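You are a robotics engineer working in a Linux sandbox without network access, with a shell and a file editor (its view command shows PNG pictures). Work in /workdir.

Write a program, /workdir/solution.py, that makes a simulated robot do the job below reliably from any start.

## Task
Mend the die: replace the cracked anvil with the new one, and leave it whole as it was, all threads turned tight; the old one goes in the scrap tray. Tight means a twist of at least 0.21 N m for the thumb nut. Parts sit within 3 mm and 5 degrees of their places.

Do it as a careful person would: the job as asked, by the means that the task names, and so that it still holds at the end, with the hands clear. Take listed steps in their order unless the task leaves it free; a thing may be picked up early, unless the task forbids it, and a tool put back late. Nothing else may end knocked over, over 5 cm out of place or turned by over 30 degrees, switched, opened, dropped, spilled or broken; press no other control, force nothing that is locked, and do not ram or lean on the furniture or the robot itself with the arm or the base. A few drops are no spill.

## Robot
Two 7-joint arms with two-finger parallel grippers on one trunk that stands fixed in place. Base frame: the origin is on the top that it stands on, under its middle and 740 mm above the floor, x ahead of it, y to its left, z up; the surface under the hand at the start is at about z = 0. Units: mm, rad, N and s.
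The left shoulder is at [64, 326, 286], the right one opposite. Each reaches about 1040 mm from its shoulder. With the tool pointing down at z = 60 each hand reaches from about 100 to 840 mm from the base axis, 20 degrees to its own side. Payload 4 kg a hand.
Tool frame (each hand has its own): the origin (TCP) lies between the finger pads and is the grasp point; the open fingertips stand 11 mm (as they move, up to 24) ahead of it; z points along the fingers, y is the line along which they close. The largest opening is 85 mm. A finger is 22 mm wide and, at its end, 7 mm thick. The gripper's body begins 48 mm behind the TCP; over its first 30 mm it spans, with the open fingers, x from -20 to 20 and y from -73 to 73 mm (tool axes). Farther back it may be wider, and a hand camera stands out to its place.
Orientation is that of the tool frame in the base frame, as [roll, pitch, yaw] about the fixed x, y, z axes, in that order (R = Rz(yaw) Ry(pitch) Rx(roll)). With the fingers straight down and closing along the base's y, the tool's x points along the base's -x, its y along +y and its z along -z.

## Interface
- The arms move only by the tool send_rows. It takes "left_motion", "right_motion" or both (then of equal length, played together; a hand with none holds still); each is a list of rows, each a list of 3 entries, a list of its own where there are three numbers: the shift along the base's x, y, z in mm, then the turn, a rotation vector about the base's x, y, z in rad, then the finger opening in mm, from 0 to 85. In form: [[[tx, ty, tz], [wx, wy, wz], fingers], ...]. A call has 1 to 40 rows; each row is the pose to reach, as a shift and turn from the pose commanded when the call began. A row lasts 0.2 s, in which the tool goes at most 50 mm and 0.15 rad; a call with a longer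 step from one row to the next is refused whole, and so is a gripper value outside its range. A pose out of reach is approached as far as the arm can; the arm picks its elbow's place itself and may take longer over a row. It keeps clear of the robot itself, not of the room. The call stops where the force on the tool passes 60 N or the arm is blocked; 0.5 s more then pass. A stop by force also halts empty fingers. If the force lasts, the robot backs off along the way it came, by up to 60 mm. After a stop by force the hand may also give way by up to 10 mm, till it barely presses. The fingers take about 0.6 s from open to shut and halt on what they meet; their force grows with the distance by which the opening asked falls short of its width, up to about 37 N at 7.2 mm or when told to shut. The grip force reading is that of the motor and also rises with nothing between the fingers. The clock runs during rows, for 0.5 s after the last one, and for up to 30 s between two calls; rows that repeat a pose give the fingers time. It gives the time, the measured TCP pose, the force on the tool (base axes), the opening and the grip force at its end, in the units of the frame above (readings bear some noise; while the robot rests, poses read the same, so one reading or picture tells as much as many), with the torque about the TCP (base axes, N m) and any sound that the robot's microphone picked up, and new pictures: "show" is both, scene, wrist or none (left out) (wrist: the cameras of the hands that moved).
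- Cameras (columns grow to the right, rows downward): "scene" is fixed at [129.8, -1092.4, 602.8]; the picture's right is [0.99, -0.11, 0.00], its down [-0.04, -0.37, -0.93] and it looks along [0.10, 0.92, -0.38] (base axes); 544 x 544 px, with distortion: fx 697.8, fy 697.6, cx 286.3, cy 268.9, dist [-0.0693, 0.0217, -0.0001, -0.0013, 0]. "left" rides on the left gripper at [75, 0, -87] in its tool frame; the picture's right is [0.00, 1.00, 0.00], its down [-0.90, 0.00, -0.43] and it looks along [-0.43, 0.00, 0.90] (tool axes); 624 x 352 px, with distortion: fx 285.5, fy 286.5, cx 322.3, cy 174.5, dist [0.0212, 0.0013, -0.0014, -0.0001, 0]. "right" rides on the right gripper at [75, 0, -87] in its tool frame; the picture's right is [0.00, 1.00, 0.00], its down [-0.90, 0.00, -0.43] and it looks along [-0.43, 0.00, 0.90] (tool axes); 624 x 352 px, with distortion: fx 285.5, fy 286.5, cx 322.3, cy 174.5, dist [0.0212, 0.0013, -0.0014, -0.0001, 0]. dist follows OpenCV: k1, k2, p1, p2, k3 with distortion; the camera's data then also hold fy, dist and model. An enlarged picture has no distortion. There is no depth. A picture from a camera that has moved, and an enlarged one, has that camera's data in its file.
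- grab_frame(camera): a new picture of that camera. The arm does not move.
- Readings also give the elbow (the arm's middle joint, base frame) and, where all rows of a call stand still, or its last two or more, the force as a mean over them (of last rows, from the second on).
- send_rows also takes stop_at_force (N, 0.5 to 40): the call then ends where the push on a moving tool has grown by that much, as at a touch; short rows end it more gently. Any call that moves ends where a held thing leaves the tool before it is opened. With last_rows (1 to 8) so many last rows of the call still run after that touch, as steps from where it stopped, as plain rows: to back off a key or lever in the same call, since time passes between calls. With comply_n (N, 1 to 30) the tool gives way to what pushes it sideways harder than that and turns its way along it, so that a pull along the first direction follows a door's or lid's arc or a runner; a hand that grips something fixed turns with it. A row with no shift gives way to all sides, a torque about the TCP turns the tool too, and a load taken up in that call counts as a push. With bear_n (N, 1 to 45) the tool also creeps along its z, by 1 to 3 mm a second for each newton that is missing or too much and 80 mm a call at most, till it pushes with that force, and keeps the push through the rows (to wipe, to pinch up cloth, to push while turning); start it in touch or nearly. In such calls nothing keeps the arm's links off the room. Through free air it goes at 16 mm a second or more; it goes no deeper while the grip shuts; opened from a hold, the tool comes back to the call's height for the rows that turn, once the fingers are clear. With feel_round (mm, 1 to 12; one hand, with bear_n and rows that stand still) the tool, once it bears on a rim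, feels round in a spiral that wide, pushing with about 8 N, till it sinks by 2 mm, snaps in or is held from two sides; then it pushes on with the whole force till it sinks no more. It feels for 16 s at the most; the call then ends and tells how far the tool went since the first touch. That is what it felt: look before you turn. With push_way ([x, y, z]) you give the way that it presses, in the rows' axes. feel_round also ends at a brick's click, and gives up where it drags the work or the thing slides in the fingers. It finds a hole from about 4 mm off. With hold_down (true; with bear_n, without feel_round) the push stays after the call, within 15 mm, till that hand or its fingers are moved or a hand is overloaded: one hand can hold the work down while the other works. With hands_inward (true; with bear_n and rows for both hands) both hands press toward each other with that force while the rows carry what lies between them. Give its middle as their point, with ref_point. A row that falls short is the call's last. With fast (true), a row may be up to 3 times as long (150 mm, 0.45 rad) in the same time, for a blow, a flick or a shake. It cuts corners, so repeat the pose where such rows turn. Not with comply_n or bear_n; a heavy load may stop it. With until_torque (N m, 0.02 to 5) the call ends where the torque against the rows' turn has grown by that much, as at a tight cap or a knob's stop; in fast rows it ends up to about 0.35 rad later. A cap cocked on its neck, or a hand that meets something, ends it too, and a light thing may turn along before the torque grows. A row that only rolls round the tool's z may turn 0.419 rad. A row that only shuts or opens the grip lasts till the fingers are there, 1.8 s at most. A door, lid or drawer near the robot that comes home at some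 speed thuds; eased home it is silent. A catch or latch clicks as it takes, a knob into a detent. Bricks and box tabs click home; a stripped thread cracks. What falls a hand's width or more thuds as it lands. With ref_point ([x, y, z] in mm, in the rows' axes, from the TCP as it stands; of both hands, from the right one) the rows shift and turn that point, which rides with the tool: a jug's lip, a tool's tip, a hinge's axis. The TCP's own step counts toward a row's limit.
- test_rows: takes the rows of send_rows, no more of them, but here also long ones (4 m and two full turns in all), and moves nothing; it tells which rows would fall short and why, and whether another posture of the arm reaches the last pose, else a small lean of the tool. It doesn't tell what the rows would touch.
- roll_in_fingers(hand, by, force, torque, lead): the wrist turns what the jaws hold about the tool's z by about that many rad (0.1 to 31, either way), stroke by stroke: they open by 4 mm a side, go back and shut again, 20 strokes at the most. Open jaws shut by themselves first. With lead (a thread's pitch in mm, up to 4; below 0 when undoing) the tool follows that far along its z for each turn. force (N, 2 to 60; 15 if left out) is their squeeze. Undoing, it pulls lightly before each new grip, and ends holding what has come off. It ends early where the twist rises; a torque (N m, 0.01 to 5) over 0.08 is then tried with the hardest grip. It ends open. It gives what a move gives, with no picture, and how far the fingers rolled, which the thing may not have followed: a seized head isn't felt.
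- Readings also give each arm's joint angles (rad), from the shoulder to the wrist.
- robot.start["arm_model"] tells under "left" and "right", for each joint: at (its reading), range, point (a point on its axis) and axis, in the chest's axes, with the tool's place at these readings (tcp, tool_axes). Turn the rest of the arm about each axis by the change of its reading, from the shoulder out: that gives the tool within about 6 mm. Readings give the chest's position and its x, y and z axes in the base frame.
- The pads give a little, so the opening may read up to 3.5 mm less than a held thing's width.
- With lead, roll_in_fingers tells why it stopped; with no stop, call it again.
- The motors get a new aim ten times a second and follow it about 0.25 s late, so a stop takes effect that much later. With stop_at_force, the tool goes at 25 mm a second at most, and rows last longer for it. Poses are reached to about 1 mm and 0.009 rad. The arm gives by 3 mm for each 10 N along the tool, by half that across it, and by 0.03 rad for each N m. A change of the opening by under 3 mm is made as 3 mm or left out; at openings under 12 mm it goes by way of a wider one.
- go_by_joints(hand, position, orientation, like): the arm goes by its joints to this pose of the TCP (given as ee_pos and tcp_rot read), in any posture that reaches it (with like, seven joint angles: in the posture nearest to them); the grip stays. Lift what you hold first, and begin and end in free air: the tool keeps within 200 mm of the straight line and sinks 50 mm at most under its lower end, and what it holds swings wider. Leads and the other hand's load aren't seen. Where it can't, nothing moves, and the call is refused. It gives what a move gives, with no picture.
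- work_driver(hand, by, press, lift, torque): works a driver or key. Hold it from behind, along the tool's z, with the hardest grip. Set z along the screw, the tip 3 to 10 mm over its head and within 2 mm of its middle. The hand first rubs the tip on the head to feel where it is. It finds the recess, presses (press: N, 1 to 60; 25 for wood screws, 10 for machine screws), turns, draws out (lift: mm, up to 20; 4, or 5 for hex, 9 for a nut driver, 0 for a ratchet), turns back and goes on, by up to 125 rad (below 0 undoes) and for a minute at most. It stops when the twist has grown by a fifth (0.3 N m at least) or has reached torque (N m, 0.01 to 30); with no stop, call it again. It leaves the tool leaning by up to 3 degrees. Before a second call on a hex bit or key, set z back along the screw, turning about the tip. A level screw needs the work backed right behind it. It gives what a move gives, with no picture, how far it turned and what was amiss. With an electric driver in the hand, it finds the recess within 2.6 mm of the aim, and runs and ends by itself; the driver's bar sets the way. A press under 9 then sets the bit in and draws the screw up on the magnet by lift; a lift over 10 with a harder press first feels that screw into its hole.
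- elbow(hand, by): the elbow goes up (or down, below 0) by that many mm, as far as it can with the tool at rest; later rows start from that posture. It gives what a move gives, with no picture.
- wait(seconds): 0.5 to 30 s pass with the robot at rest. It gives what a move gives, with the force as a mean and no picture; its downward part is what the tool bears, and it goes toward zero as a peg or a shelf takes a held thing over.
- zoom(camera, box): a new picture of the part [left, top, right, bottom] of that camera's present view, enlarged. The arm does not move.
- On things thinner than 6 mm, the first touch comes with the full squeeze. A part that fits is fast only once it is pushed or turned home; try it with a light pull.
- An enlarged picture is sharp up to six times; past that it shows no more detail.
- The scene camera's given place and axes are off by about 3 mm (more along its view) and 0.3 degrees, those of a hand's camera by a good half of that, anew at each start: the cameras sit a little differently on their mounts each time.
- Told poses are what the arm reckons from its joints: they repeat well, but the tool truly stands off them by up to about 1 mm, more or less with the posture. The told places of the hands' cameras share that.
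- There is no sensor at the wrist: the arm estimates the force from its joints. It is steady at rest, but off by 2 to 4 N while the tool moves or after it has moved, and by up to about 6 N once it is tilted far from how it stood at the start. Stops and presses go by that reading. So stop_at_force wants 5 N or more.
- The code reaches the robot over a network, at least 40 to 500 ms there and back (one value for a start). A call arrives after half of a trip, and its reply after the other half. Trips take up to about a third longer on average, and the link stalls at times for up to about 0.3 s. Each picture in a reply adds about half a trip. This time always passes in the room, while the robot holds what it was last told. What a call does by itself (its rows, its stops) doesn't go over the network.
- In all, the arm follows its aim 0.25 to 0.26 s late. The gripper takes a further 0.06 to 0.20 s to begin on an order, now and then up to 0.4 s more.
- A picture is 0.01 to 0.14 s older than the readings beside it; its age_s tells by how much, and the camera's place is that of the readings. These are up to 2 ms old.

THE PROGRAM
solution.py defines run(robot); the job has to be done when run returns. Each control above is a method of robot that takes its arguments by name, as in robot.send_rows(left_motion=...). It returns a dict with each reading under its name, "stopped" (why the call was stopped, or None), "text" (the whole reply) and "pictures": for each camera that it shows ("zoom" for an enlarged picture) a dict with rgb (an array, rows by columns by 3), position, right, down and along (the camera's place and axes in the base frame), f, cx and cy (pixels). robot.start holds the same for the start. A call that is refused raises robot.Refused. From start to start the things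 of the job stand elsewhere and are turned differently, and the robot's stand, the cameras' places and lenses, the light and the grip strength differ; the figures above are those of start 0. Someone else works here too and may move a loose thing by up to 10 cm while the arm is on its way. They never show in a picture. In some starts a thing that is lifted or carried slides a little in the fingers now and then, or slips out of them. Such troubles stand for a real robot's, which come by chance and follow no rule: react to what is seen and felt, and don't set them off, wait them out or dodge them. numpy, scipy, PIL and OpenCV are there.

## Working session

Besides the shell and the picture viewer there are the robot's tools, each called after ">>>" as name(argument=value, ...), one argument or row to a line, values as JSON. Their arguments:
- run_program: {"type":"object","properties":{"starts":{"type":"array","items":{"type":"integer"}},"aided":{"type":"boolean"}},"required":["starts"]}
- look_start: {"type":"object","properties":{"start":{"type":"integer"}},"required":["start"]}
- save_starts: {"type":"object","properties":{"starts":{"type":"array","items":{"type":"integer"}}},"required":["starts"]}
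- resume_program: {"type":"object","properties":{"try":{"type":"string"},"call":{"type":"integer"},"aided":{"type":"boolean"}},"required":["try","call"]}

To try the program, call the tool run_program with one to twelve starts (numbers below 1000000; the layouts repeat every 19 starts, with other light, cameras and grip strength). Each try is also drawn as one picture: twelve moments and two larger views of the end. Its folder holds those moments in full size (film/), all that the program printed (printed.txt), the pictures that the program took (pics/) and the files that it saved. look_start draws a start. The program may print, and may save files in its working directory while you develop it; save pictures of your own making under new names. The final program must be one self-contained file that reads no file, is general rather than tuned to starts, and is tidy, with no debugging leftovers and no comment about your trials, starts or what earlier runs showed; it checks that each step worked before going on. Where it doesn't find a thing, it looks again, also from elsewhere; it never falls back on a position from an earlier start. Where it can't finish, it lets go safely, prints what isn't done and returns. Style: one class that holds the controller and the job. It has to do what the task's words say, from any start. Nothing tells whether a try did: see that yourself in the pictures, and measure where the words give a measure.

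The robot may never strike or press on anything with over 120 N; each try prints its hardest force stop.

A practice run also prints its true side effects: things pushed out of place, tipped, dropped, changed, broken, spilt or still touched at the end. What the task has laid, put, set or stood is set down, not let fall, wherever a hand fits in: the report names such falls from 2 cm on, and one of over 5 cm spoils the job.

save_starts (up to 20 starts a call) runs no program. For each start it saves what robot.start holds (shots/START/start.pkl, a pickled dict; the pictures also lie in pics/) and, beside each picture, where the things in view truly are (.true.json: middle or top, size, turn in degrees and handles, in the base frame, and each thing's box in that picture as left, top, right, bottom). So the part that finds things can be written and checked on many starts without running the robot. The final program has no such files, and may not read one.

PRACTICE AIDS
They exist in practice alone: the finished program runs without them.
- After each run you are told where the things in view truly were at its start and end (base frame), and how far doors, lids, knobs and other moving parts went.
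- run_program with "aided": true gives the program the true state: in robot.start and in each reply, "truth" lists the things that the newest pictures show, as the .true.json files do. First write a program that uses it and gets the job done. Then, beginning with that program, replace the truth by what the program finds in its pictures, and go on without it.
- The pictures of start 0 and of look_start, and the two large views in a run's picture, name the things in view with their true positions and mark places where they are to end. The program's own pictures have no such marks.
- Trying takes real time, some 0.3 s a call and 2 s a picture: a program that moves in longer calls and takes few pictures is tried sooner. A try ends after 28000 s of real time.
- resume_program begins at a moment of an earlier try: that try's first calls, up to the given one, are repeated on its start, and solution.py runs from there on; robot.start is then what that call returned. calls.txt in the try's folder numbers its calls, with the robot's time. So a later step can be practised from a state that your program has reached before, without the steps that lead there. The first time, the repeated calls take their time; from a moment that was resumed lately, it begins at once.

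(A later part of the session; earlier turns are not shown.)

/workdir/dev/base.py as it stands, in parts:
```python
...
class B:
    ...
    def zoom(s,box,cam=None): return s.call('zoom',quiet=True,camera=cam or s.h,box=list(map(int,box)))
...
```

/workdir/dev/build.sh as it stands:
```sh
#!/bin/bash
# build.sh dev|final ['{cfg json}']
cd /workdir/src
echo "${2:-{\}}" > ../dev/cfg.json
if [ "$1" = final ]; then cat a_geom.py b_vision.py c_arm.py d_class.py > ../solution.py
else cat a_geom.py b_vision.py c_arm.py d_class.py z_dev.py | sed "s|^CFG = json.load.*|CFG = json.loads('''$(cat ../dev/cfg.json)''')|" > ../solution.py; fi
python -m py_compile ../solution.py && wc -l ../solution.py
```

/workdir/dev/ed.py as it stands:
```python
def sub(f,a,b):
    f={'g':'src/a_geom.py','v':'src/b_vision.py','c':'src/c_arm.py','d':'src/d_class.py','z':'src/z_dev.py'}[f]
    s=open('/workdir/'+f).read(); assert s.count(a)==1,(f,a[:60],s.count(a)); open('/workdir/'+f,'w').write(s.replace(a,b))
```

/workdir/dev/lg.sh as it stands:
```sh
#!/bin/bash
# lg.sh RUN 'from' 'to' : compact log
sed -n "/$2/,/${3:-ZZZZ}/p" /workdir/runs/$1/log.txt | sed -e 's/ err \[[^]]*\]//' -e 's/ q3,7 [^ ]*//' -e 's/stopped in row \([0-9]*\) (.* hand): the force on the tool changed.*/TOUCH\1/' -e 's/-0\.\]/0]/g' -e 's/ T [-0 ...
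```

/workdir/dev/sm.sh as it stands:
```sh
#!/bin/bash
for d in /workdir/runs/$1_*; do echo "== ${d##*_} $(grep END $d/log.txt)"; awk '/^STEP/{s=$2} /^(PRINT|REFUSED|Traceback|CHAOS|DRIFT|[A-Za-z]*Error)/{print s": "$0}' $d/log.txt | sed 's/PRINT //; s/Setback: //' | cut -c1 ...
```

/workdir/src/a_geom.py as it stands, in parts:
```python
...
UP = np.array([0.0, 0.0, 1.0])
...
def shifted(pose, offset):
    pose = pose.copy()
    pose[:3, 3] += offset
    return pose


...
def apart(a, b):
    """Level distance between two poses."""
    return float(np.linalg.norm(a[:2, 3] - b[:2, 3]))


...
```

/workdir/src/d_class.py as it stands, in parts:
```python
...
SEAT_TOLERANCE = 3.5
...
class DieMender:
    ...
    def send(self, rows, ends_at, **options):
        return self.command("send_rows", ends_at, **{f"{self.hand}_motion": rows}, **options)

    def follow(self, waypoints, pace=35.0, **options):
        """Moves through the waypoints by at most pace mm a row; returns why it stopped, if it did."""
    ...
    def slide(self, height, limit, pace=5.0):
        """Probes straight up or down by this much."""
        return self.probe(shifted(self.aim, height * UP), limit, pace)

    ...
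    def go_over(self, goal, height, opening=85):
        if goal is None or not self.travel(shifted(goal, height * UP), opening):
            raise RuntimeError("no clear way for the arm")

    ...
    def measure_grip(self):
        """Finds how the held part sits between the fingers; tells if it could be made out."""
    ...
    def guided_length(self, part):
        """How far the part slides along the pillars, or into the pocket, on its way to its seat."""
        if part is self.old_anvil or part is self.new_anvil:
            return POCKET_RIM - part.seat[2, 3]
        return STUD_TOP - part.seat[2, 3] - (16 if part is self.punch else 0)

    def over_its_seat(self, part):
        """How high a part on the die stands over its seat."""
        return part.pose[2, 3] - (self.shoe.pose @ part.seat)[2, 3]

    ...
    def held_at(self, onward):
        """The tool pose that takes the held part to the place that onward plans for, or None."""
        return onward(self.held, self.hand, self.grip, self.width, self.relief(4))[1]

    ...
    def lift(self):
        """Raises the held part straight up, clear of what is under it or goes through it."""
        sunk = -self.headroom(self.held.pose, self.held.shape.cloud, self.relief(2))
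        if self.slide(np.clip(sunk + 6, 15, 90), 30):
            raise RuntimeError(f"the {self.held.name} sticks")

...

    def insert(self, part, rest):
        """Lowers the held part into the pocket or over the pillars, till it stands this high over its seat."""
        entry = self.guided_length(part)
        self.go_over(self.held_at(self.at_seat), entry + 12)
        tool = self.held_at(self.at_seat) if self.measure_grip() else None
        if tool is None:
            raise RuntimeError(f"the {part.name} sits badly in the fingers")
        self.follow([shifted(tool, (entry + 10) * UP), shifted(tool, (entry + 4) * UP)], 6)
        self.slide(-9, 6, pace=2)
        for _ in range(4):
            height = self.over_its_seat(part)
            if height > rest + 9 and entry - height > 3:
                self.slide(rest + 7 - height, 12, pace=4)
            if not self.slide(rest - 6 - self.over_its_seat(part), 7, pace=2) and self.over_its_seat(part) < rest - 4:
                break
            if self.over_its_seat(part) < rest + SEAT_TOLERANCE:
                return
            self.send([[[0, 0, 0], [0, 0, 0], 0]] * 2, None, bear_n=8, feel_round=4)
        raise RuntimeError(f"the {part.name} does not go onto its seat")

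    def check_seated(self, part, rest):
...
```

>>> run_program(
  starts=[1,2,10,15,18,7],
  aided=true,
)

```text
start 1: the program ran to its end; ended at 1375 s after 795 calls; force stops 0; side effects: none; picture: runs/022_start1/film.png
truly, at the start (base frame, mm): die shoe middle [540.0, -41.0, 50.0], turned 67.0 degrees; anvil middle [527.0, -180.0, 14.0], turned -8.0 degrees; stripper plate middle [540.0, -41.0, 37.0], turned 67.0 degrees; die spring middle [516.0, -98.0, 56.0], turned 67.0 degrees; die spring middle [564.0, 17.0, 56.0], turned 67.0 degrees; punch plate middle [540.0, -41.0, 71.0], turned 67.0 degrees; thumb nut middle [516.0, -98.0, 94.0], turned 67.0 degrees; thumb nut middle [564.0, 17.0, 94.0], turned 67.0 degrees; cracked anvil middle [540.0, -41.0, 29.0], turned 67.0 degrees; scrap tray inside top [558.0, 151.0, 4.0], turned 91.0 degrees; scrap tray middle [558.0, 151.0, 14.0], turned 91.0 degrees; die leaflet middle [209.0, -13.0, 133.0], turned 106.0 degrees; stripper rest middle [505.0, -270.0, 6.0], turned 90.0 degrees
truly, at the end (base frame, mm): die shoe middle [540.0, -40.0, 50.0], turned 67.0 degrees; anvil middle [540.0, -40.0, 29.0], turned 66.0 degrees; stripper plate middle [540.0, -40.0, 37.0], turned 67.0 degrees; die spring middle [516.0, -97.0, 56.0], turned 74.0 degrees; die spring middle [564.0, 17.0, 56.0], turned 71.0 degrees; punch plate middle [540.0, -40.0, 71.0], turned 67.0 degrees; thumb nut middle [516.0, -97.0, 94.0], turned -76.0 degrees; thumb nut middle [564.0, 17.0, 94.0], turned 104.0 degrees; cracked anvil middle [559.0, 152.0, 18.0], turned 46.0 degrees; scrap tray inside top [558.0, 151.0, 4.0], turned 91.0 degrees; card block middle [330.0, -450.0, 7.0], turned 2.0 degrees
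The die is mended.

start 2: the program ran to its end; ended at 1088 s after 565 calls; force stops 0; side effects: none; picture: runs/022_start2/film.png
truly, at the start (base frame, mm): die shoe middle [282.0, -17.0, 50.0], turned -128.0 degrees; anvil middle [294.0, -207.0, 14.0], turned 60.0 degrees; stripper plate middle [282.0, -17.0, 37.0], turned -128.0 degrees; die spring middle [320.0, 32.0, 56.0], turned -128.0 degrees; die spring middle [243.0, -65.0, 56.0], turned -128.0 degrees; punch plate middle [282.0, -17.0, 71.0], turned -128.0 degrees; thumb nut middle [320.0, 32.0, 94.0], turned -128.0 degrees; thumb nut middle [243.0, -65.0, 94.0], turned -128.0 degrees; cracked anvil middle [282.0, -17.0, 29.0], turned -128.0 degrees; scrap tray inside top [43.0, -147.0, 4.0], turned 45.0 degrees; die leaflet middle [572.0, -82.0, 133.0], turned -79.0 degrees; stripper rest middle [195.0, 170.0, 6.0], turned -90.0 degrees
truly, at the end (base frame, mm): die shoe middle [282.0, -17.0, 50.0], turned -128.0 degrees; anvil middle [281.0, -17.0, 30.0], turned 52.0 degrees; stripper plate middle [282.0, -16.0, 37.0], turned -128.0 degrees; die spring middle [320.0, 32.0, 56.0], turned -129.0 degrees; die spring middle [243.0, -65.0, 56.0], turned -131.0 degrees; punch plate middle [282.0, -16.0, 71.0], turned -128.0 degrees; thumb nut middle [320.0, 32.0, 94.0], turned -10.0 degrees; thumb nut middle [243.0, -65.0, 94.0], turned 97.0 degrees; cracked anvil middle [43.0, -149.0, 18.0], turned -90.0 degrees; scrap tray inside top [43.0, -147.0, 4.0], turned 45.0 degrees; alcohol dispenser middle [530.0, 570.0, 46.0], turned 176.0 degrees
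The die is mended.

start 10: the program ran to its end; ended at 1015 s after 539 calls; force stops 0; side effects: none; picture: runs/022_start10/film.png
truly, at the start (base frame, mm): die shoe middle [228.0, 95.0, 50.0], turned -81.0 degrees; anvil middle [91.0, 11.0, 14.0], turned 18.0 degrees; stripper plate middle [228.0, 95.0, 37.0], turned -81.0 degrees; die spring middle [218.0, 156.0, 56.0], turned -81.0 degrees; die spring middle [238.0, 34.0, 56.0], turned -81.0 degrees; punch plate middle [228.0, 95.0, 71.0], turned -81.0 degrees; thumb nut middle [218.0, 156.0, 94.0], turned -81.0 degrees; thumb nut middle [238.0, 34.0, 94.0], turned -81.0 degrees; cracked anvil middle [228.0, 95.0, 29.0], turned -81.0 degrees; scrap tray inside top [106.0, -159.0, 4.0], turned 67.0 degrees; die leaflet middle [499.0, 122.0, 133.0], turned -99.0 degrees; card block middle [320.0, 500.0, 7.0], turned -178.0 degrees; stripper rest middle [145.0, 320.0, 6.0], turned -90.0 degrees; scrap tray middle [106.0, -159.0, 14.0], turned 67.0 degrees
truly, at the end (base frame, mm): die shoe middle [228.0, 95.0, 50.0], turned -81.0 degrees; anvil middle [228.0, 95.0, 29.0], turned -81.0 degrees; stripper plate middle [228.0, 95.0, 37.0], turned -81.0 degrees; die spring middle [218.0, 156.0, 56.0], turned -53.0 degrees; die spring middle [239.0, 34.0, 56.0], turned -75.0 degrees; punch plate middle [228.0, 95.0, 71.0], turned -80.0 degrees; thumb nut middle [218.0, 156.0, 94.0], turned 118.0 degrees; thumb nut middle [238.0, 34.0, 94.0], turned -6.0 degrees; cracked anvil middle [106.0, -157.0, 18.0], turned -113.0 degrees; scrap tray inside top [106.0, -159.0, 4.0], turned 67.0 degrees; card block middle [320.0, 500.0, 7.0], turned -178.0 degrees
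The die is mended.

start 15: the program ran to its end; ended at 1004 s after 515 calls; force stops 0; side effects: none; picture: runs/022_start15/film.png
truly, at the start (base frame, mm): die shoe middle [558.0, -17.0, 50.0], turned 107.0 degrees; anvil middle [422.0, 169.0, 14.0], turned -119.0 degrees; stripper plate middle [558.0, -17.0, 37.0], turned 107.0 degrees; die spring middle [577.0, -76.0, 56.0], turned 107.0 degrees; die spring middle [540.0, 42.0, 56.0], turned 107.0 degrees; punch plate middle [558.0, -17.0, 71.0], turned 107.0 degrees; thumb nut middle [577.0, -76.0, 94.0], turned 107.0 degrees; thumb nut middle [540.0, 42.0, 94.0], turned 107.0 degrees; cracked anvil middle [558.0, -17.0, 29.0], turned 107.0 degrees; scrap tray inside top [560.0, 286.0, 4.0], turned 98.0 degrees; scrap tray middle [560.0, 286.0, 14.0], turned 98.0 degrees; stripper rest middle [505.0, -220.0, 6.0], turned 90.0 degrees; die leaflet middle [292.0, -96.0, 133.0], turned 89.0 degrees; card block middle [330.0, -400.0, 7.0], turned 2.0 degrees
truly, at the end (base frame, mm): die shoe middle [558.0, -17.0, 50.0], turned 107.0 degrees; anvil middle [558.0, -17.0, 30.0], turned -73.0 degrees; stripper plate middle [559.0, -17.0, 37.0], turned 107.0 degrees; die spring middle [577.0, -76.0, 56.0], turned 107.0 degrees; die spring middle [540.0, 43.0, 56.0], turned 108.0 degrees; punch plate middle [559.0, -17.0, 71.0], turned 107.0 degrees; thumb nut middle [577.0, -76.0, 94.0], turned -165.0 degrees; thumb nut middle [540.0, 42.0, 94.0], turned -39.0 degrees; cracked anvil middle [558.0, 284.0, 18.0], turned 52.0 degrees; scrap tray inside top [560.0, 286.0, 4.0], turned 98.0 degrees
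The die is mended.

start 18: the program ran to its end; ended at 1094 s after 515 calls; force stops 0; side effects: none; picture: runs/022_start18/film.png
truly, at the start (base frame, mm): die shoe middle [418.0, -82.0, 50.0], turned 125.0 degrees; anvil middle [627.0, -48.0, 14.0], turned -54.0 degrees; stripper plate middle [418.0, -82.0, 37.0], turned 125.0 degrees; die spring middle [454.0, -133.0, 56.0], turned 125.0 degrees; die spring middle [383.0, -31.0, 56.0], turned 125.0 degrees; punch plate middle [418.0, -82.0, 71.0], turned 125.0 degrees; thumb nut middle [454.0, -133.0, 94.0], turned 125.0 degrees; thumb nut middle [383.0, -31.0, 94.0], turned 125.0 degrees; cracked anvil middle [418.0, -82.0, 29.0], turned 125.0 degrees; scrap tray inside top [546.0, 138.0, 4.0], turned 88.0 degrees; die leaflet middle [203.0, -34.0, 133.0], turned 88.0 degrees; stripper rest middle [505.0, -270.0, 6.0], turned 90.0 degrees; scrap tray middle [546.0, 138.0, 14.0], turned 88.0 degrees; card block middle [330.0, -450.0, 7.0], turned 2.0 degrees
truly, at the end (base frame, mm): die shoe middle [418.0, -82.0, 50.0], turned 125.0 degrees; anvil middle [419.0, -82.0, 30.0], turned -55.0 degrees; stripper plate middle [418.0, -82.0, 37.0], turned 125.0 degrees; die spring middle [454.0, -132.0, 56.0], turned 146.0 degrees; die spring middle [383.0, -31.0, 56.0], turned 124.0 degrees; punch plate middle [419.0, -82.0, 71.0], turned 124.0 degrees; thumb nut middle [454.0, -133.0, 94.0], turned -155.0 degrees; thumb nut middle [383.0, -31.0, 94.0], turned -45.0 degrees; cracked anvil middle [547.0, 138.0, 18.0], turned -137.0 degrees; scrap tray inside top [546.0, 138.0, 4.0], turned 88.0 degrees; card block middle [330.0, -450.0, 7.0], turned 2.0 degrees
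The die is mended.

start 7: the program ran to its end; ended at 1060 s after 533 calls; force stops 0; side effects: none; picture: runs/022_start7/film.png
truly, at the start (base frame, mm): die shoe middle [475.0, -58.0, 50.0], turned 87.0 degrees; anvil middle [449.0, 92.0, 14.0], turned 178.0 degrees; stripper plate middle [475.0, -58.0, 37.0], turned 87.0 degrees; die spring middle [471.0, -119.0, 56.0], turned 87.0 degrees; die spring middle [478.0, 4.0, 56.0], turned 87.0 degrees; punch plate middle [475.0, -58.0, 71.0], turned 87.0 degrees; thumb nut middle [471.0, -119.0, 94.0], turned 87.0 degrees; thumb nut middle [478.0, 4.0, 94.0], turned 87.0 degrees; cracked anvil middle [475.0, -58.0, 29.0], turned 87.0 degrees; scrap tray inside top [556.0, 335.0, 4.0], turned 80.0 degrees; stripper rest middle [505.0, -220.0, 6.0], turned 90.0 degrees; die leaflet middle [234.0, 40.0, 133.0], turned 80.0 degrees; scrap tray middle [556.0, 335.0, 14.0], turned 80.0 degrees
truly, at the end (base frame, mm): die shoe middle [475.0, -58.0, 50.0], turned 87.0 degrees; anvil middle [475.0, -57.0, 29.0], turned 86.0 degrees; stripper plate middle [474.0, -57.0, 37.0], turned 86.0 degrees; die spring middle [471.0, -120.0, 56.0], turned 109.0 degrees; die spring middle [478.0, 5.0, 56.0], turned 87.0 degrees; punch plate middle [474.0, -58.0, 71.0], turned 87.0 degrees; thumb nut middle [471.0, -119.0, 94.0], turned -77.0 degrees; thumb nut middle [478.0, 4.0, 94.0], turned 144.0 degrees; cracked anvil middle [557.0, 335.0, 18.0], turned 170.0 degrees; scrap tray inside top [556.0, 335.0, 4.0], turned 80.0 degrees
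The die is mended.
```

```bash
cd /workdir && dev/sm.sh 022; for s in 1 2 10 15 18 7; do echo "-- $s"; sed -n '/BREAKAWAY/,$p' runs/022_start$s/log.txt | grep -o 'T [-0-9.]*' | head -15 | tr '\n' ' '; echo; done; cp -r src dev/src_022
```

```text
== start1 END 1374.60 795 cpu 79
 2 7: the stripper plate slipped out of the fingers.
 10: the stripper plate slipped out of the fingers.
 2 11: the spring 1 slipped out of the fingers.
 21: The die is mended.
== start10 END 1014.70 539 cpu 24
 21: The die is mended.
== start15 END 1003.40 515 cpu 23
 21: The die is mended.
== start18 END 1093.30 515 cpu 24
 21: The die is mended.
== start2 END 1087.50 565 cpu 31
 13: the punch plate does not go onto its seat.
 13: the punch plate slipped out of the fingers.
 21: The die is mended.
== start7 END 1059.60 533 cpu 24
 21: The die is mended.
-- 1
T -0.37 T -0.38 T -0.25 T -0.23 T -0.25 T -0.19 T -0.17 T -0.06 T -0.10 T 0.01 T -0.20 T -0.21 T -0.23 T -0.21 T -0.04 
-- 2
T -0.39 T -0.74 T -0.85 T -0.95 T -0.60 T -0.83 T -0.73 T -0.74 T -0.66 T -0.73 T -0.62 T -0.53 T -0.56 T -0.45 T -0.09 
-- 10
T -0.20 T -0.38 T -0.45 T -0.47 T -0.40 T -0.40 T -0.37 T -0.20 T -0.19 T -0.28 T -0.33 T -0.36 T -0.29 T -0.20 T 0.14 
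-- 15
T -0.35 T -0.40 T -0.37 T -0.36 T -0.28 T -0.17 T -0.17 T -0.18 T -0.10 T -0.11 T -0.12 T 0.05 T -0.02 T 0.03 T 0.10 
-- 18
T -0.41 T -0.47 T -0.22 T -0.29 T -0.32 T -0.15 T -0.21 T -0.22 T -0.20 T -0.18 T -0.20 T -0.11 T -0.13 T 0.02 T 0.13 
-- 7
T -0.53 T -0.54 T -0.56 T -0.36 T -0.36 T -0.23 T -0.26 T -0.33 T -0.28 T -0.22 T -0.32 T -0.25 T -0.19 T -0.12 T 0.11 
```

```bash
cd /workdir && ls shots/1 shots/1/pics start0/pics pics | head -40; ls runs | sed 's/_start.*//' | uniq -c | tr '\n' ' '; du -sh runs; df -h . | tail -1
```

```text
pics:

shots/1:
pics
start.pkl

shots/1/pics:
000_left.json
000_left.png
000_left.true.json
000_right.json
000_right.png
000_right.true.json
000_scene.json
000_scene.png
000_scene.true.json

start0/pics:
000_left.json
000_left.png
000_right.json
000_right.png
000_scene.json
000_scene.png
      1 002       1 003       1 004       1 005       1 006       1 007       1 008       3 009       8 010       8 011       1 012       1 013       1 014       1 015       6 016       1 017       2 018       2 019       4 020       6 021       6 022 2.8G	runs
/dev/vda        252G  4.2G   77G   6% /
```

View /workdir/runs/022_start15/film.png

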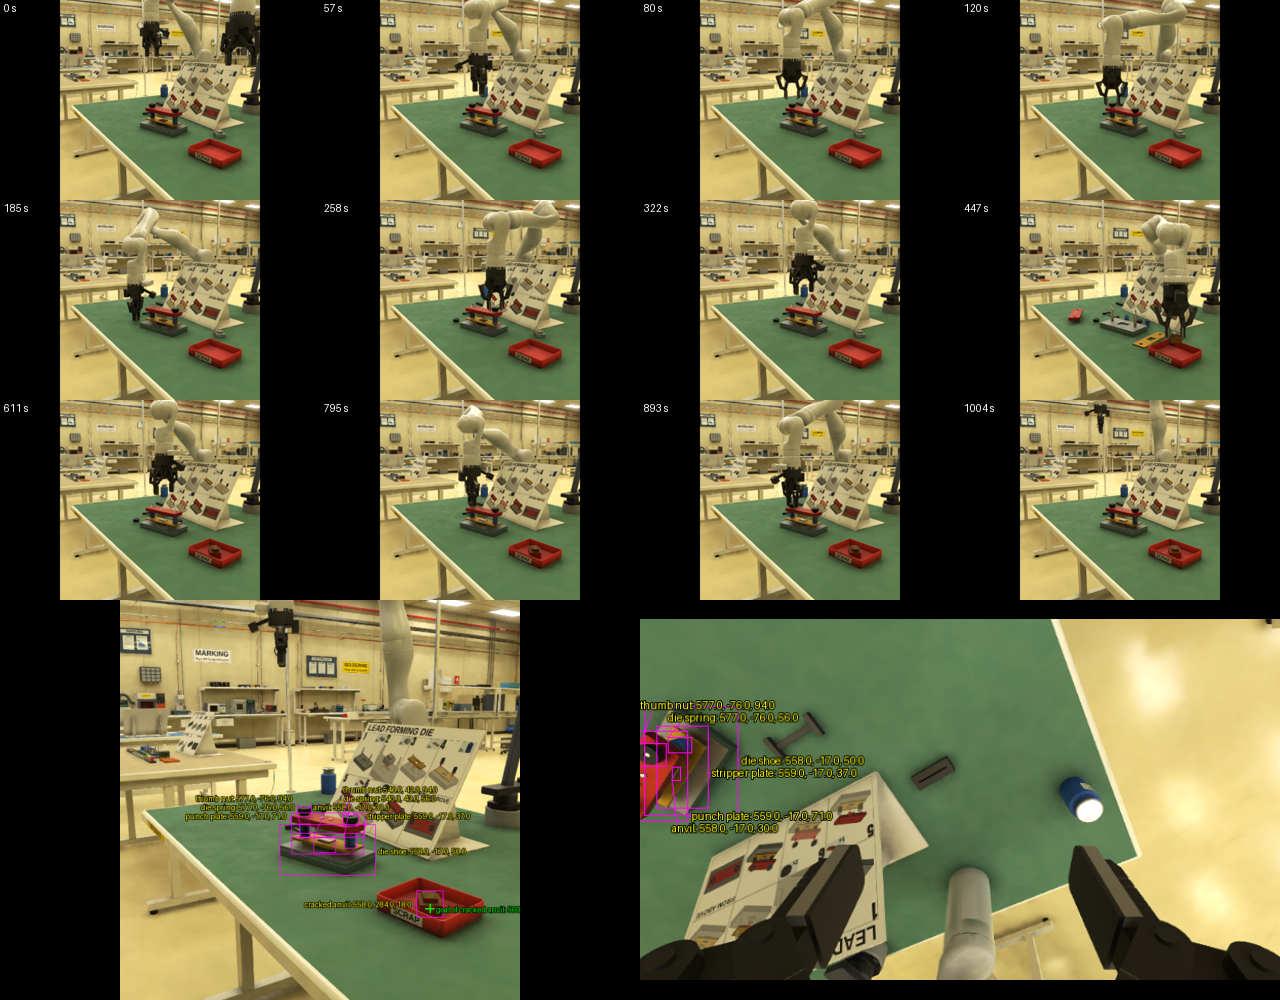

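```bash
cd /workdir && ls runs/00[2-7]_*/pics | grep -i zoom | grep png | head -30; ls runs/002_*/ runs/003_*/; cat dev/lib.py
```

```text
001_zoom.png
002_zoom.png
003_zoom.png
004_zoom.png
005_zoom.png
006_zoom.png
007_zoom.png
008_zoom.png
009_zoom.png
010_zoom.png
008_zoom.png
012_zoom.png
016_zoom.png
020_zoom.png
021_zoom.png
024_zoom.png
029_zoom.png
032_zoom.png
035_zoom.png
036_zoom.png
038_zoom.png
039_zoom.png
058_zoom.png
runs/002_start1/:
calls.txt
film
film.png
pics
printed.txt
solution.py

runs/003_start1/:
calls.txt
film
film.png
pics
printed.txt
solution.py
import sys,glob,pickle,time,re
src=''.join(open(f'/workdir/src/{f}.py').read() for f in('a_geom','b_vision','c_arm','d_class'))
exec(src)
def rundir(g): return sorted(glob.glob(f'/workdir/runs/{g}'))[-1]
def lv(g,i):
    v=SimpleNamespace(**pickle.load(open(f'{rundir(g)}/v{i:03d}.pkl','rb'))); v.fine=v.rgb.astype(np.float32); v.colours=colour_masks(v.rgb); v.id=i
    v.fingers=grown(silhouette(v,hand_shape(round(v.gap)).solids[:4],v.tool),1.8*pixels_per_mm(v,v.tool[:3,3])); v.covered=v.fingers; return v
def sheet(ims,cols,out='/tmp/a.png'):
    ims=list(ims); H=max(i.shape[0] for i in ims); W=max(i.shape[1] for i in ims)
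    ims=[cv2.copyMakeBorder(i,0,H-i.shape[0],0,W-i.shape[1],0) for i in ims]
    while len(ims)%cols: ims.append(ims[0]*0)
    cv2.imwrite(out,np.vstack([np.hstack(ims[k:k+cols]) for k in range(0,len(ims),cols)])[...,::-1])
import gzip
class Fake:
    Refused=Exception
    def __init__(s):
        s.start={f'{h}_{k}':v for h in('left','right') for k,v in(('ee_pos',[400,0,300]),('tcp_rot',[PI,0,0]),('finger_gap',85),('joint angles',[0]*7))}; s.start['pictures']={}
def state(g,k):
    st=pickle.load(gzip.open(f'{rundir(g)}/st{k:02d}.pkl')); d=DieMender(Fake())
    for key in "lenses hand aims openings mount_errors grip width free clutter".split(): setattr(d,key,st[key])
    d.clutter=d.clutter.astype(np.float32)
    for t,v in zip(d.things,st['things']): vars(t).update(v)
    return d
```

```bash
cd /workdir && ls runs/002_start1/pics | tr '\n' ' ' | cut -c1-600; python - <<'E'
import cv2,glob,numpy as np
fs=sorted(glob.glob('/workdir/runs/002_start1/pics/*zoom.png'))
ims=[cv2.resize(cv2.imread(f),(312,200)) for f in fs]
while len(ims)%4: ims.append(ims[0]*0)
cv2.imwrite('/tmp/a.png',np.vstack([np.hstack(ims[k:k+4]) for k in range(0,len(ims),4)]))
E
```

```text
000_left.json 000_left.png 000_right.json 000_right.png 000_scene.json 000_scene.png 001_zoom.json 001_zoom.png 002_zoom.json 002_zoom.png 003_zoom.json 003_zoom.png 004_zoom.json 004_zoom.png 005_zoom.json 005_zoom.png 006_zoom.json 006_zoom.png 007_zoom.json 007_zoom.png 008_zoom.json 008_zoom.png 009_zoom.json 009_zoom.png 010_zoom.json 010_zoom.png 
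```

View /tmp/a.png

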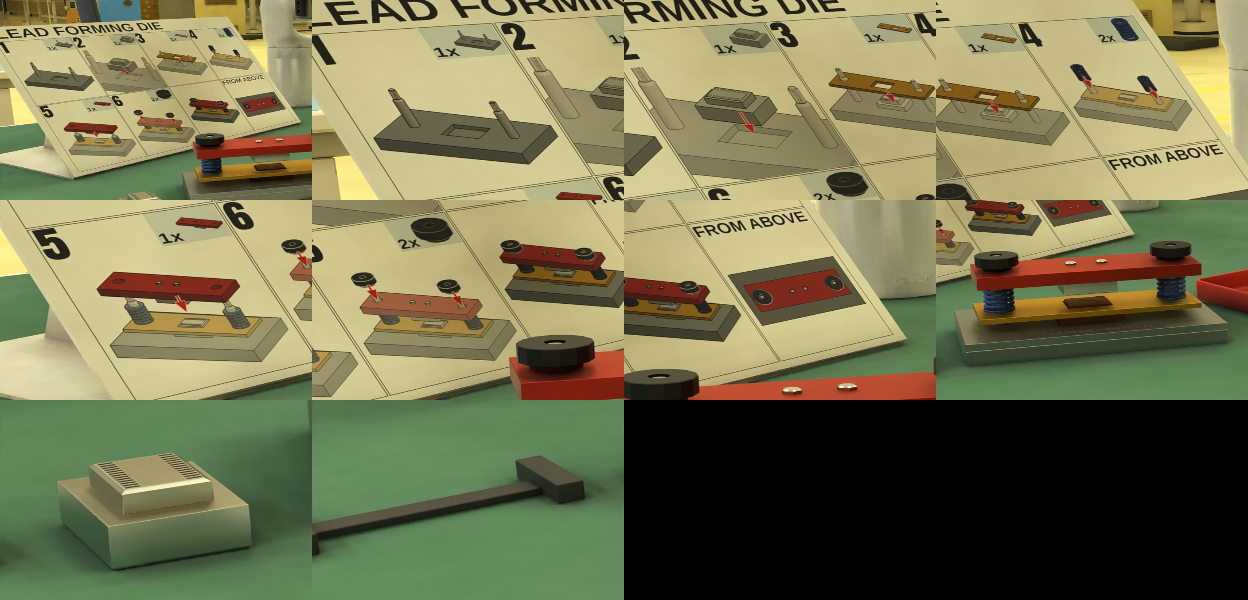

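```bash
cd /workdir && W=170 dev/lg.sh 022_start2 'STEP 13' 'STEP 14' | head -90
```

```text
STEP 13 put_on punch plate # 311 t554
GRASP punch plate 130 left 0.24 50 direct lean 0 swing 0
# 313 t559 l  17  [160.4,3.3,109.8,-128,0.2] F [2.4,-0.6,0.9] g 84.80
MEAS [57] punch plate 1.00 [163.7,7.2,15.1,52,0] true[164,8,15,-128,0]
GRASP punch plate 74 left 0.19 50 direct lean 0 swing 0
# 316 t561 l  4  [163.6,7.8,63.5,-127.9,0.2] F [-0.2,-0.9,0.7] g 60.20
MEAS [58] punch plate 1.00 [163.9,7.4,15.1,51.9,0] true[164,8,15,-128,0]
# 318 t564 l  6 10 [164.1,7.6,33.3,-127.9,0.2] F [0.5,-0.9,1.3] g 60.20
# 319 t565 l  1  [163.9,7.8,33.5,-127.9,0.2] F [1.7,0.2,0.5] g 49.90
# 320 t567 l  4 30 [163.8,7.2,49.1,-127.9,0.2] F [1.1,-0.7,-5.4] g 49.90
# 322 t569 l  8  [282.1,-16.8,129.4,-127.9,0.2] F [-0.7,-0.4,-3.5] g 49.90
MEAS [59] punch plate 0.38 [281.7,-17.3,111,52.1,0.2] true[282,-17,108,-128,0]
MEAS [59] punch plate 1.00 [281.9,-17.4,107.8,52.1,0.2] true[282,-17,108,-128,0]
GRIP punch plate True [0.2,-0.3,3.2] 0.31
# 324 t571 l  3  [281,-16.1,125.2,-127.9,0.2] F [0.2,0,-2.4] g 49.90
# 325 t572 l  5 6 [281.4,-16.3,116.3,-127.9,0.2] F [-0.3,1,-2.5] g 49.90
# 326 t574 l  5 12 [282.1,-16.6,99.6,-127.9,0.1] F [1.3,0.4,-3.1] g 49.90
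# 327 t575 l  7 7 [282,-16.5,99.6,-127.9,0.1] F [0.1,1.3,-3.3] g 49.90 TOUCH
# 328 t582 l  2  [281.2,-17,99.6,-128.7,0.1] F [1.1,0.1,-2.3] g 49.90 the left tool went since the first touch: [-0.9, -0.4, 0.0] stopped in row 2 (left hand): it sank an
# 329 t584 l  7 7 [281.2,-17,99.6,-128.7,0.2] F [0.8,-0.4,-2.3] g 49.90 TOUCH
# 330 t592 l  2  [280.7,-16.3,99.6,-128.2,1] F [0.3,-2.3,-2.1] g 49.90 the left tool went since the first touch: [-0.5, 0.8, 0.1] stopped in row 2 (left hand): it sank an
# 331 t593 l  7 7 [280.7,-16.3,99.6,-128.2,1] F [0.2,-1.6,-2.5] g 49.90 TOUCH
# 332 t610 l  2  [281.7,-16.4,99,-128.8,0.5] F [-2.1,-1.7,5.5] g 49.90 the left tool went since the first touch: [0.9, -0.2, -0.5]
# 333 t612 l  7 7 [281.6,-16.2,99,-128.7,0.4] F [-0.5,-0.6,-1.9] g 49.90 TOUCH
# 334 t618 l  2  [282.1,-16.3,99.1,-129,0.9] F [-0.4,-2,-2.7] g 49.90 the left tool went since the first touch: [0.4, -0.4, 0.0] stopped in row 2 (left hand): it sank and
PRINT Setback: the punch plate does not go onto its seat.
# 335 t620 l  6 30 [282.3,-16.3,127.3,-129.1,1] F [-0.5,-0.6,-5.1] g 49.90
# 337 t623 l  17  [344.3,-136.1,100.4,-64.6,0.4] F [0.1,0.8,1.8] g 0.00 stopped in row 12 (left hand): the held thing left the tool; the commanded pose is now the measure
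PRINT Setback: the punch plate slipped out of the fingers.
# 338 t626 l  7 20 [344.5,-135.6,130.3,-64.6,0.5] F [1,0,-1.7] g 0.00
# 340 t632 l  22  [274.8,-123,219.5,169.7,0.1] F [2.4,-0.4,-0.1] g 84.80
# 343 t636 l  16  [326,-205.4,219.7,-104.5,0.2] F [-0.6,1,0.1] g 84.80
# 346 t640 l  17  [413.2,-151.9,220.2,-12.9,0.1] F [0.2,-1.8,0.3] g 84.80
# 349 t645 l  16  [365,-67.3,219.6,73.2,0.1] F [1.2,-2.2,0] g 84.80
CAND [60, 61, 62, 63] punch plate 0.92 [327.7,-125.7,18.2,102.6,7.3] ['0.91/173', '0.91/14', '0.89/0', '0.78/49'] true[327,-125,17,-77,7]
# 352 t650 l  7  [283.3,-12.7,180.7,68.5,0.1] F [1,-0.7,0.6] g 84.80
MEAS [64] die 0.98 [281.5,-16.7,50.2,51.8,0] true[281,-17,50,-128,0]
# 355 t652 l  7  [332.4,-111.3,121,72.3,0.1] F [0,0.7,-0.2] g 84.80
# 358 t656 l  16  [342.9,-129.3,120.6,-13.7,0.2] F [-0.3,-1.8,1] g 84.80
# 361 t661 l  17  [323.4,-140.5,120.4,-105.3,0.1] F [0.5,0.3,1] g 84.80
# 364 t666 l  16  [312.5,-122.5,120.9,168.7,0.2] F [0.4,-0.7,-0.3] g 84.80
CAND [65, 66, 67, 68] punch plate 0.93 [327.5,-124.9,17.8,102.8,6.5] ['0.89/14', '0.89/0', '0.78/49', '0.78/49'] true[327,-125,17,-77,7]
INSP punch plate [327.3,-124.7,16.7,102.9,6.7] true[327,-125,17,-77,7]  1.00/6 1.00/14 1.00/0 0.22/49 0.25/49 0.19/14 0.28/180 0.26/90 0.16/90 1.00/7
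GRASP punch plate 100 left 0.87 50 direct lean 7 swing 0
GRASP punch plate 29 left 0.87 50 direct lean 7 swing 0
# 367 t675 l  21  [328.2,-130.2,64.4,-77.3,6.7] F [0.1,0.5,1.3] g 60.20
# 368 t677 l  6 10 [327.9,-127.3,35.7,-76.9,6.6] F [0,0.3,1.5] g 60.20
# 369 t678 l  1  [327.8,-126.2,35.4,-76.9,6.7] F [-0.3,-0.5,1.2] g 49.90
# 370 t680 l  4 30 [328.4,-126.9,54.5,-76.9,6.6] F [1.2,-0.2,-4.7] g 49.90
# 372 t683 l  11  [282,-15.9,130.6,-128,0.3] F [-0.5,-2.1,-3.3] g 49.90
MEAS [69] punch plate 0.82 [281.9,-15.9,111.9,52,0.3] true[282,-16,112,-128,0]
MEAS [69] punch plate 0.91 [282,-15.8,112.4,52,0.4] true[282,-16,112,-128,0]
GRIP punch plate True [-0.7,-0.1,-0.1] 0.03
# 374 t685 l  3  [282,-16.7,122.8,-128,0.3] F [-0.1,0.4,-2.7] g 49.90
# 375 t686 l  5 6 [282,-16.3,113.8,-128,0.3] F [0.9,-0.4,-2.6] g 49.90
# 376 t688 l  5 12 [281.9,-16.7,96.1,-128,0.3] F [0.7,-0.2,-1.6] g 49.90
# 377 t690 l  7 7 [281.7,-17,89.3,-128,0.2] F [-0.6,-0.2,-1.3] g 49.90 TOUCH
# 378 t691 l  1  [281.8,-17.1,89.5,-128,0.3] F [-0.3,0.2,1.4] g 60.50
# 379 t693 l  7 20 [282.1,-17.3,120.1,-128,0.3] F [0.4,1.4,-1] g 60.50
# 381 t695 l  4  [278.9,-20.7,166.6,-128,0.3] F [0.3,1.4,0.2] g 85.10
MEAS [70] die 0.99 [281.6,-17,50.3,51.9,0] true[281,-17,50,-128,0]
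MEAS [71] punch plate 0.98 [282.1,-17.1,71.4,51.8,0] true[282,-17,71,-128,0]
STEP 14 put_on thumb nut 1 # 383 t695
```

```bash
cd /workdir && for d in runs/01[89]_* runs/02[0-2]_*; do awk -v r=${d#runs/} '/^STEP/{s=$3" "$4" "$5} /went since the first touch/{match($0,/first touch: \[[^]]*\]/); print r, s, substr($0,RSTART+13,RLENGTH-13), substr($0,RSTART+RLENGTH+30,40)}' $d/log.txt; done; grep -c 'STEP.*put_on' runs/01[89]_*/log.txt runs/02[0-2]_*/log.txt | awk -F: '{s+=$2} END{print s, "insertions"}'
```

```text
020_start13 put_on thumb nut [-0.6, -0.1, -6.5] : it sank and bears again, or is held fr
020_start17 put_on new anvil [-1.3, 0.0, -5.9] : it sank and bears again, or is held fr
020_start17 put_on thumb nut [-1.5, -1.2, -7.6]  it sank and bears again, or is held fro
020_start5 put_on new anvil [-0.7, -0.2, 0.0] 
020_start5 put_on new anvil [0.0, -0.5, 0.0] 
020_start5 put_on new anvil [0.2, 1.5, 0.3] 
020_start5 put_on new anvil [-0.5, -6.4, -6.5] : it sank and bears again, or is held fr
021_start14 put_on thumb nut [-0.4, 1.7, -7.2]  it sank and bears again, or is held fro
021_start14 put_on thumb nut [-1.8, -0.4, -7.3]  it sank and bears again, or is held fro
021_start4 put_on new anvil [-0.7, -1.1, -6.2] : it sank and bears again, or is held fr
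022_start2 put_on punch plate [-0.9, -0.4, 0.0]  it sank and bears again, or is held fro
022_start2 put_on punch plate [-0.5, 0.8, 0.1]  it sank and bears again, or is held fro
022_start2 put_on punch plate [0.9, -0.2, -0.5] 
022_start2 put_on punch plate [0.4, -0.4, 0.0]  it sank and bears again, or is held fro
022_start7 put_on new anvil [-0.8, 0.8, -6.3]  it sank and bears again, or is held fro
103 insertions
```

```bash
cd /workdir && cat dev/ed.py && python - <<'E'
exec(open('dev/ed.py').read())
sub('d','''    def insert(self, part, rest):
        """Lowers the held part into the pocket or over the pillars, till it stands this high over its seat."""
        entry = self.guided_length(part)
        self.go_over(self.held_at(self.at_seat), entry + 12)
        tool = self.held_at(self.at_seat) if self.measure_grip() else None
        if tool is None:
            raise RuntimeError(f"the {part.name} sits badly in the fingers")
        self.follow([shifted(tool, (entry + 10) * UP), shifted(tool, (entry + 4) * UP)], 6)
        self.slide(-9, 6, pace=2)
        for _ in range(4):
            height = self.over_its_seat(part)
            if height > rest + 9 and entry - height > 3:
                self.slide(rest + 7 - height, 12, pace=4)
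            if not self.slide(rest - 6 - self.over_its_seat(part), 7, pace=2) and self.over_its_seat(part) < rest - 4:
                break
            if self.over_its_seat(part) < rest + SEAT_TOLERANCE:
                return
            self.send([[[0, 0, 0], [0, 0, 0], 0]] * 2, None, bear_n=8, feel_round=4)
        raise RuntimeError(f"the {part.name} does not go onto its seat")
''','''    def line_up(self, part):
        """Brings the held part exactly over its seat and starts it into the pocket or over the studs."""
        entry = self.guided_length(part)
        self.go_over(self.held_at(self.at_seat), entry + 12)
        tool = self.held_at(self.at_seat) if self.measure_grip() else None
        if tool is None:
            raise RuntimeError(f"the {part.name} sits badly in the fingers")
        self.follow([shifted(tool, (entry + 10) * UP), shifted(tool, (entry + 4) * UP)], 6)
        self.slide(-9, 6, pace=2)

    def insert(self, part, rest):
        """Lowers the held part till it stands this high over its seat, feeling for the way if it catches."""
        self.line_up(part)
        for _ in range(5):
            height = self.over_its_seat(part)
            if rest + 9 < height < self.guided_length(part) - 3:
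                self.slide(rest + 7 - height, 12, pace=4)
            if not self.slide(rest - 6 - self.over_its_seat(part), 7, pace=2) and self.over_its_seat(part) < rest - 4:
                break
            if self.over_its_seat(part) > rest + SEAT_TOLERANCE:
                self.measure_grip()
            if self.over_its_seat(part) <= rest + SEAT_TOLERANCE:
                return
            if apart(part.pose, self.shoe.pose @ part.seat) > 3:
                self.lift()
                self.line_up(part)
            else:
                self.send([[[0, 0, 0], [0, 0, 0], 0]] * 2, None, bear_n=8, feel_round=4)
        raise RuntimeError(f"the {part.name} does not go onto its seat")
''')
E
dev/build.sh dev '{"chaos":0.3,"when":[1.0,5.5],"seed":1}'
```

```text
def sub(f,a,b):
    f={'g':'src/a_geom.py','v':'src/b_vision.py','c':'src/c_arm.py','d':'src/d_class.py','z':'src/z_dev.py'}[f]
    s=open('/workdir/'+f).read(); assert s.count(a)==1,(f,a[:60],s.count(a)); open('/workdir/'+f,'w').write(s.replace(a,b))
1726 ../solution.py
```

>>> run_program(
  starts=[41,43,50,51,54,46],
  aided=true,
)

```text
start 41: the program ran to its end; ended at 1065 s after 570 calls; force stops 0; side effects: none; picture: runs/023_start41/film.png
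truly, at the start (base frame, mm): die shoe middle [243.0, 51.0, 50.0], turned -80.0 degrees; stripper plate middle [243.0, 51.0, 37.0], turned -80.0 degrees; die spring middle [231.0, 112.0, 56.0], turned -80.0 degrees; die spring middle [254.0, -10.0, 56.0], turned -80.0 degrees; punch plate middle [243.0, 51.0, 71.0], turned -80.0 degrees; thumb nut middle [231.0, 112.0, 94.0], turned -80.0 degrees; thumb nut middle [254.0, -10.0, 94.0], turned -80.0 degrees; cracked anvil middle [243.0, 51.0, 29.0], turned -80.0 degrees; scrap tray inside top [115.0, -160.0, 4.0], turned -57.0 degrees; die leaflet middle [525.0, 149.0, 133.0], turned -92.0 degrees; stripper rest middle [145.0, 320.0, 6.0], turned -90.0 degrees; card block middle [320.0, 500.0, 7.0], turned -178.0 degrees; scrap tray middle [115.0, -160.0, 14.0], turned -57.0 degrees
truly, at the end (base frame, mm): die shoe middle [242.0, 51.0, 50.0], turned -80.0 degrees; anvil middle [243.0, 51.0, 29.0], turned 100.0 degrees; stripper plate middle [243.0, 52.0, 37.0], turned -79.0 degrees; die spring middle [231.0, 112.0, 56.0], turned -75.0 degrees; die spring middle [254.0, -9.0, 56.0], turned -75.0 degrees; punch plate middle [243.0, 51.0, 71.0], turned -80.0 degrees; thumb nut middle [231.0, 112.0, 94.0], turned 126.0 degrees; thumb nut middle [254.0, -10.0, 94.0], turned -37.0 degrees; cracked anvil middle [116.0, -155.0, 18.0], turned -103.0 degrees; scrap tray inside top [115.0, -160.0, 4.0], turned -57.0 degrees; card block middle [320.0, 500.0, 7.0], turned -178.0 degrees
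The die is mended.

start 43: the program ran to its end; ended at 687 s after 426 calls; force stops 0; side effects: die worn was dropped, not set down; picture: runs/023_start43/film.png
truly, at the start (base frame, mm): die shoe middle [152.0, 132.0, 50.0], turned -72.0 degrees; anvil middle [293.0, -3.0, 14.0], turned -131.0 degrees; stripper plate middle [152.0, 132.0, 37.0], turned -72.0 degrees; die spring middle [172.0, 73.0, 56.0], turned -72.0 degrees; punch plate middle [152.0, 132.0, 71.0], turned -72.0 degrees; thumb nut middle [133.0, 190.0, 94.0], turned -72.0 degrees; thumb nut middle [172.0, 73.0, 94.0], turned -72.0 degrees; scrap tray inside top [123.0, -144.0, 4.0], turned -115.0 degrees; die leaflet middle [502.0, 76.0, 133.0], turned -70.0 degrees; card block middle [370.0, 550.0, 7.0], turned -178.0 degrees; alcohol dispenser middle [530.0, 770.0, 46.0], turned 176.0 degrees; stripper rest middle [195.0, 370.0, 6.0], turned -90.0 degrees
truly, at the end (base frame, mm): die shoe middle [152.0, 131.0, 50.0], turned -72.0 degrees; anvil middle [293.0, -3.0, 14.0], turned -131.0 degrees; stripper plate middle [7.0, 165.0, 3.0], turned -72.0 degrees; die spring middle [249.0, 201.0, 16.0], turned -71.0 degrees; die spring middle [212.0, 9.0, 16.0], turned -71.0 degrees; punch plate middle [282.0, -89.0, 15.0], turned -27.0 degrees; thumb nut middle [320.0, 165.0, 8.0], turned 102.0 degrees; thumb nut middle [283.0, 116.0, 8.0], turned 104.0 degrees; cracked anvil middle [126.0, -26.0, 17.0], turned -130.0 degrees; scrap tray inside top [123.0, -144.0, 4.0], turned -115.0 degrees; card block middle [370.0, 550.0, 7.0], turned -178.0 degrees
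Not done: scrap the cracked anvil, put on the new anvil, put on the st

start 50: the program ran to its end; ended at 1039 s after 694 calls; force stops 0; side effects: none; picture: runs/023_start50/film.png
truly, at the start (base frame, mm): die shoe middle [418.0, -200.0, 50.0], turned 49.0 degrees; anvil middle [650.0, -34.0, 14.0], turned 15.0 degrees; stripper plate middle [418.0, -200.0, 37.0], turned 49.0 degrees; die spring middle [377.0, -247.0, 56.0], turned 49.0 degrees; die spring middle [459.0, -154.0, 56.0], turned 49.0 degrees; punch plate middle [418.0, -200.0, 71.0], turned 49.0 degrees; thumb nut middle [377.0, -247.0, 94.0], turned 49.0 degrees; thumb nut middle [459.0, -154.0, 94.0], turned 49.0 degrees; cracked anvil middle [418.0, -200.0, 29.0], turned 49.0 degrees; scrap tray middle [385.0, 28.0, 14.0], turned 57.0 degrees; stripper rest middle [455.0, -370.0, 6.0], turned 90.0 degrees; card block middle [280.0, -550.0, 7.0], turned 2.0 degrees; die leaflet middle [177.0, -52.0, 133.0], turned 86.0 degrees
truly, at the end (base frame, mm): die shoe middle [418.0, -200.0, 50.0], turned 49.0 degrees; anvil middle [418.0, -200.0, 30.0], turned 49.0 degrees; stripper plate middle [418.0, -200.0, 37.0], turned 49.0 degrees; die spring middle [377.0, -248.0, 56.0], turned 135.0 degrees; die spring middle [458.0, -153.0, 56.0], turned 53.0 degrees; punch plate middle [418.0, -200.0, 71.0], turned 49.0 degrees; thumb nut middle [524.0, -256.0, 8.0], turned -151.0 degrees; thumb nut middle [344.0, -112.0, 8.0], turned -105.0 degrees; cracked anvil middle [383.0, 41.0, 18.0], turned 58.0 degrees; scrap tray inside top [385.0, 28.0, 4.0], turned 57.0 degrees
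Not done: put on the punch plate, put on the thumb nut 1, run down the

start 51: the program ran to its end; ended at 2578 s after 1571 calls; force stops 0; side effects: none; picture: runs/023_start51/film.png
truly, at the start (base frame, mm): die shoe middle [608.0, -235.0, 50.0], turned 76.0 degrees; anvil middle [789.0, -113.0, 14.0], turned 178.0 degrees; stripper plate middle [608.0, -235.0, 37.0], turned 76.0 degrees; die spring middle [593.0, -295.0, 56.0], turned 76.0 degrees; die spring middle [623.0, -174.0, 56.0], turned 76.0 degrees; punch plate middle [608.0, -235.0, 71.0], turned 76.0 degrees; thumb nut middle [593.0, -295.0, 94.0], turned 76.0 degrees; thumb nut middle [623.0, -174.0, 94.0], turned 76.0 degrees; cracked anvil middle [608.0, -235.0, 29.0], turned 76.0 degrees; scrap tray inside top [946.0, -59.0, 4.0], turned 34.0 degrees; stripper rest middle [430.0, -105.0, 6.0], turned 0.0 degrees; die leaflet middle [650.0, 235.0, 133.0], turned -11.0 degrees; card block middle [250.0, 70.0, 7.0], turned -88.0 degrees
truly, at the end (base frame, mm): 
Not done: take off the thumb nut 2, take off the thumb nut 1, take off

start 54: the program ran to its end; ended at 1278 s after 700 calls; force stops 0; side effects: none; picture: runs/023_start54/film.png
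truly, at the start (base frame, mm): die shoe middle [572.0, -116.0, 50.0], turned -71.0 degrees; anvil middle [728.0, -190.0, 14.0], turned -66.0 degrees; stripper plate middle [572.0, -116.0, 37.0], turned -71.0 degrees; die spring middle [551.0, -58.0, 56.0], turned -71.0 degrees; die spring middle [592.0, -175.0, 56.0], turned -71.0 degrees; punch plate middle [572.0, -116.0, 71.0], turned -71.0 degrees; thumb nut middle [551.0, -58.0, 94.0], turned -71.0 degrees; thumb nut middle [592.0, -175.0, 94.0], turned -71.0 degrees; cracked anvil middle [572.0, -116.0, 29.0], turned -71.0 degrees; scrap tray inside top [912.0, -155.0, 4.0], turned 93.0 degrees; die leaflet middle [603.0, 225.0, 133.0], turned -19.0 degrees; stripper rest middle [430.0, -105.0, 6.0], turned 0.0 degrees; card block middle [250.0, 70.0, 7.0], turned -88.0 degrees
truly, at the end (base frame, mm): die shoe middle [572.0, -117.0, 50.0], turned -71.0 degrees; anvil middle [572.0, -117.0, 29.0], turned -71.0 degrees; stripper plate middle [572.0, -116.0, 37.0], turned -71.0 degrees; die spring middle [551.0, -57.0, 56.0], turned -93.0 degrees; die spring middle [593.0, -175.0, 56.0], turned -66.0 degrees; punch plate middle [572.0, -116.0, 71.0], turned -71.0 degrees; thumb nut middle [551.0, -58.0, 94.0], turned -86.0 degrees; thumb nut middle [592.0, -175.0, 94.0], turned -15.0 degrees; cracked anvil middle [903.0, -156.0, 18.0], turned 3.0 degrees
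The die is mended.

start 46: the program ran to its end; ended at 654 s after 301 calls; force stops 0; side effects: none; picture: runs/023_start46/film.png
truly, at the start (base frame, mm): die shoe middle [601.0, 117.0, 50.0], turned 101.0 degrees; anvil middle [401.0, -83.0, 14.0], turned -114.0 degrees; stripper plate middle [601.0, 117.0, 37.0], turned 101.0 degrees; die spring middle [614.0, 56.0, 56.0], turned 101.0 degrees; die spring middle [589.0, 177.0, 56.0], turned 101.0 degrees; punch plate middle [601.0, 117.0, 71.0], turned 101.0 degrees; thumb nut middle [614.0, 56.0, 94.0], turned 101.0 degrees; thumb nut middle [589.0, 177.0, 94.0], turned 101.0 degrees; cracked anvil middle [601.0, 117.0, 29.0], turned 101.0 degrees; scrap tray inside top [439.0, 166.0, 4.0], turned -27.0 degrees; die leaflet middle [190.0, 51.0, 133.0], turned 97.0 degrees; scrap tray middle [439.0, 166.0, 14.0], turned -27.0 degrees; stripper rest middle [505.0, -220.0, 6.0], turned 90.0 degrees
truly, at the end (base frame, mm): die shoe middle [601.0, 116.0, 50.0], turned 101.0 degrees; anvil middle [401.0, -83.0, 14.0], turned -114.0 degrees; stripper plate middle [601.0, 116.0, 37.0], turned 101.0 degrees; die spring middle [614.0, 56.0, 56.0], turned 101.0 degrees; die spring middle [589.0, 177.0, 56.0], turned 101.0 degrees; punch plate middle [672.0, 227.0, 20.0], turned 112.0 degrees; thumb nut middle [500.0, 20.0, 8.0], turned -106.0 degrees; thumb nut middle [559.0, 272.0, 8.0], turned -95.0 degrees; cracked anvil middle [601.0, 116.0, 30.0], turned 101.0 degrees; scrap tray inside top [439.0, 166.0, 4.0], turned -27.0 degrees
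Not done: take off the punch plate, take off the spring 2, take off th
```

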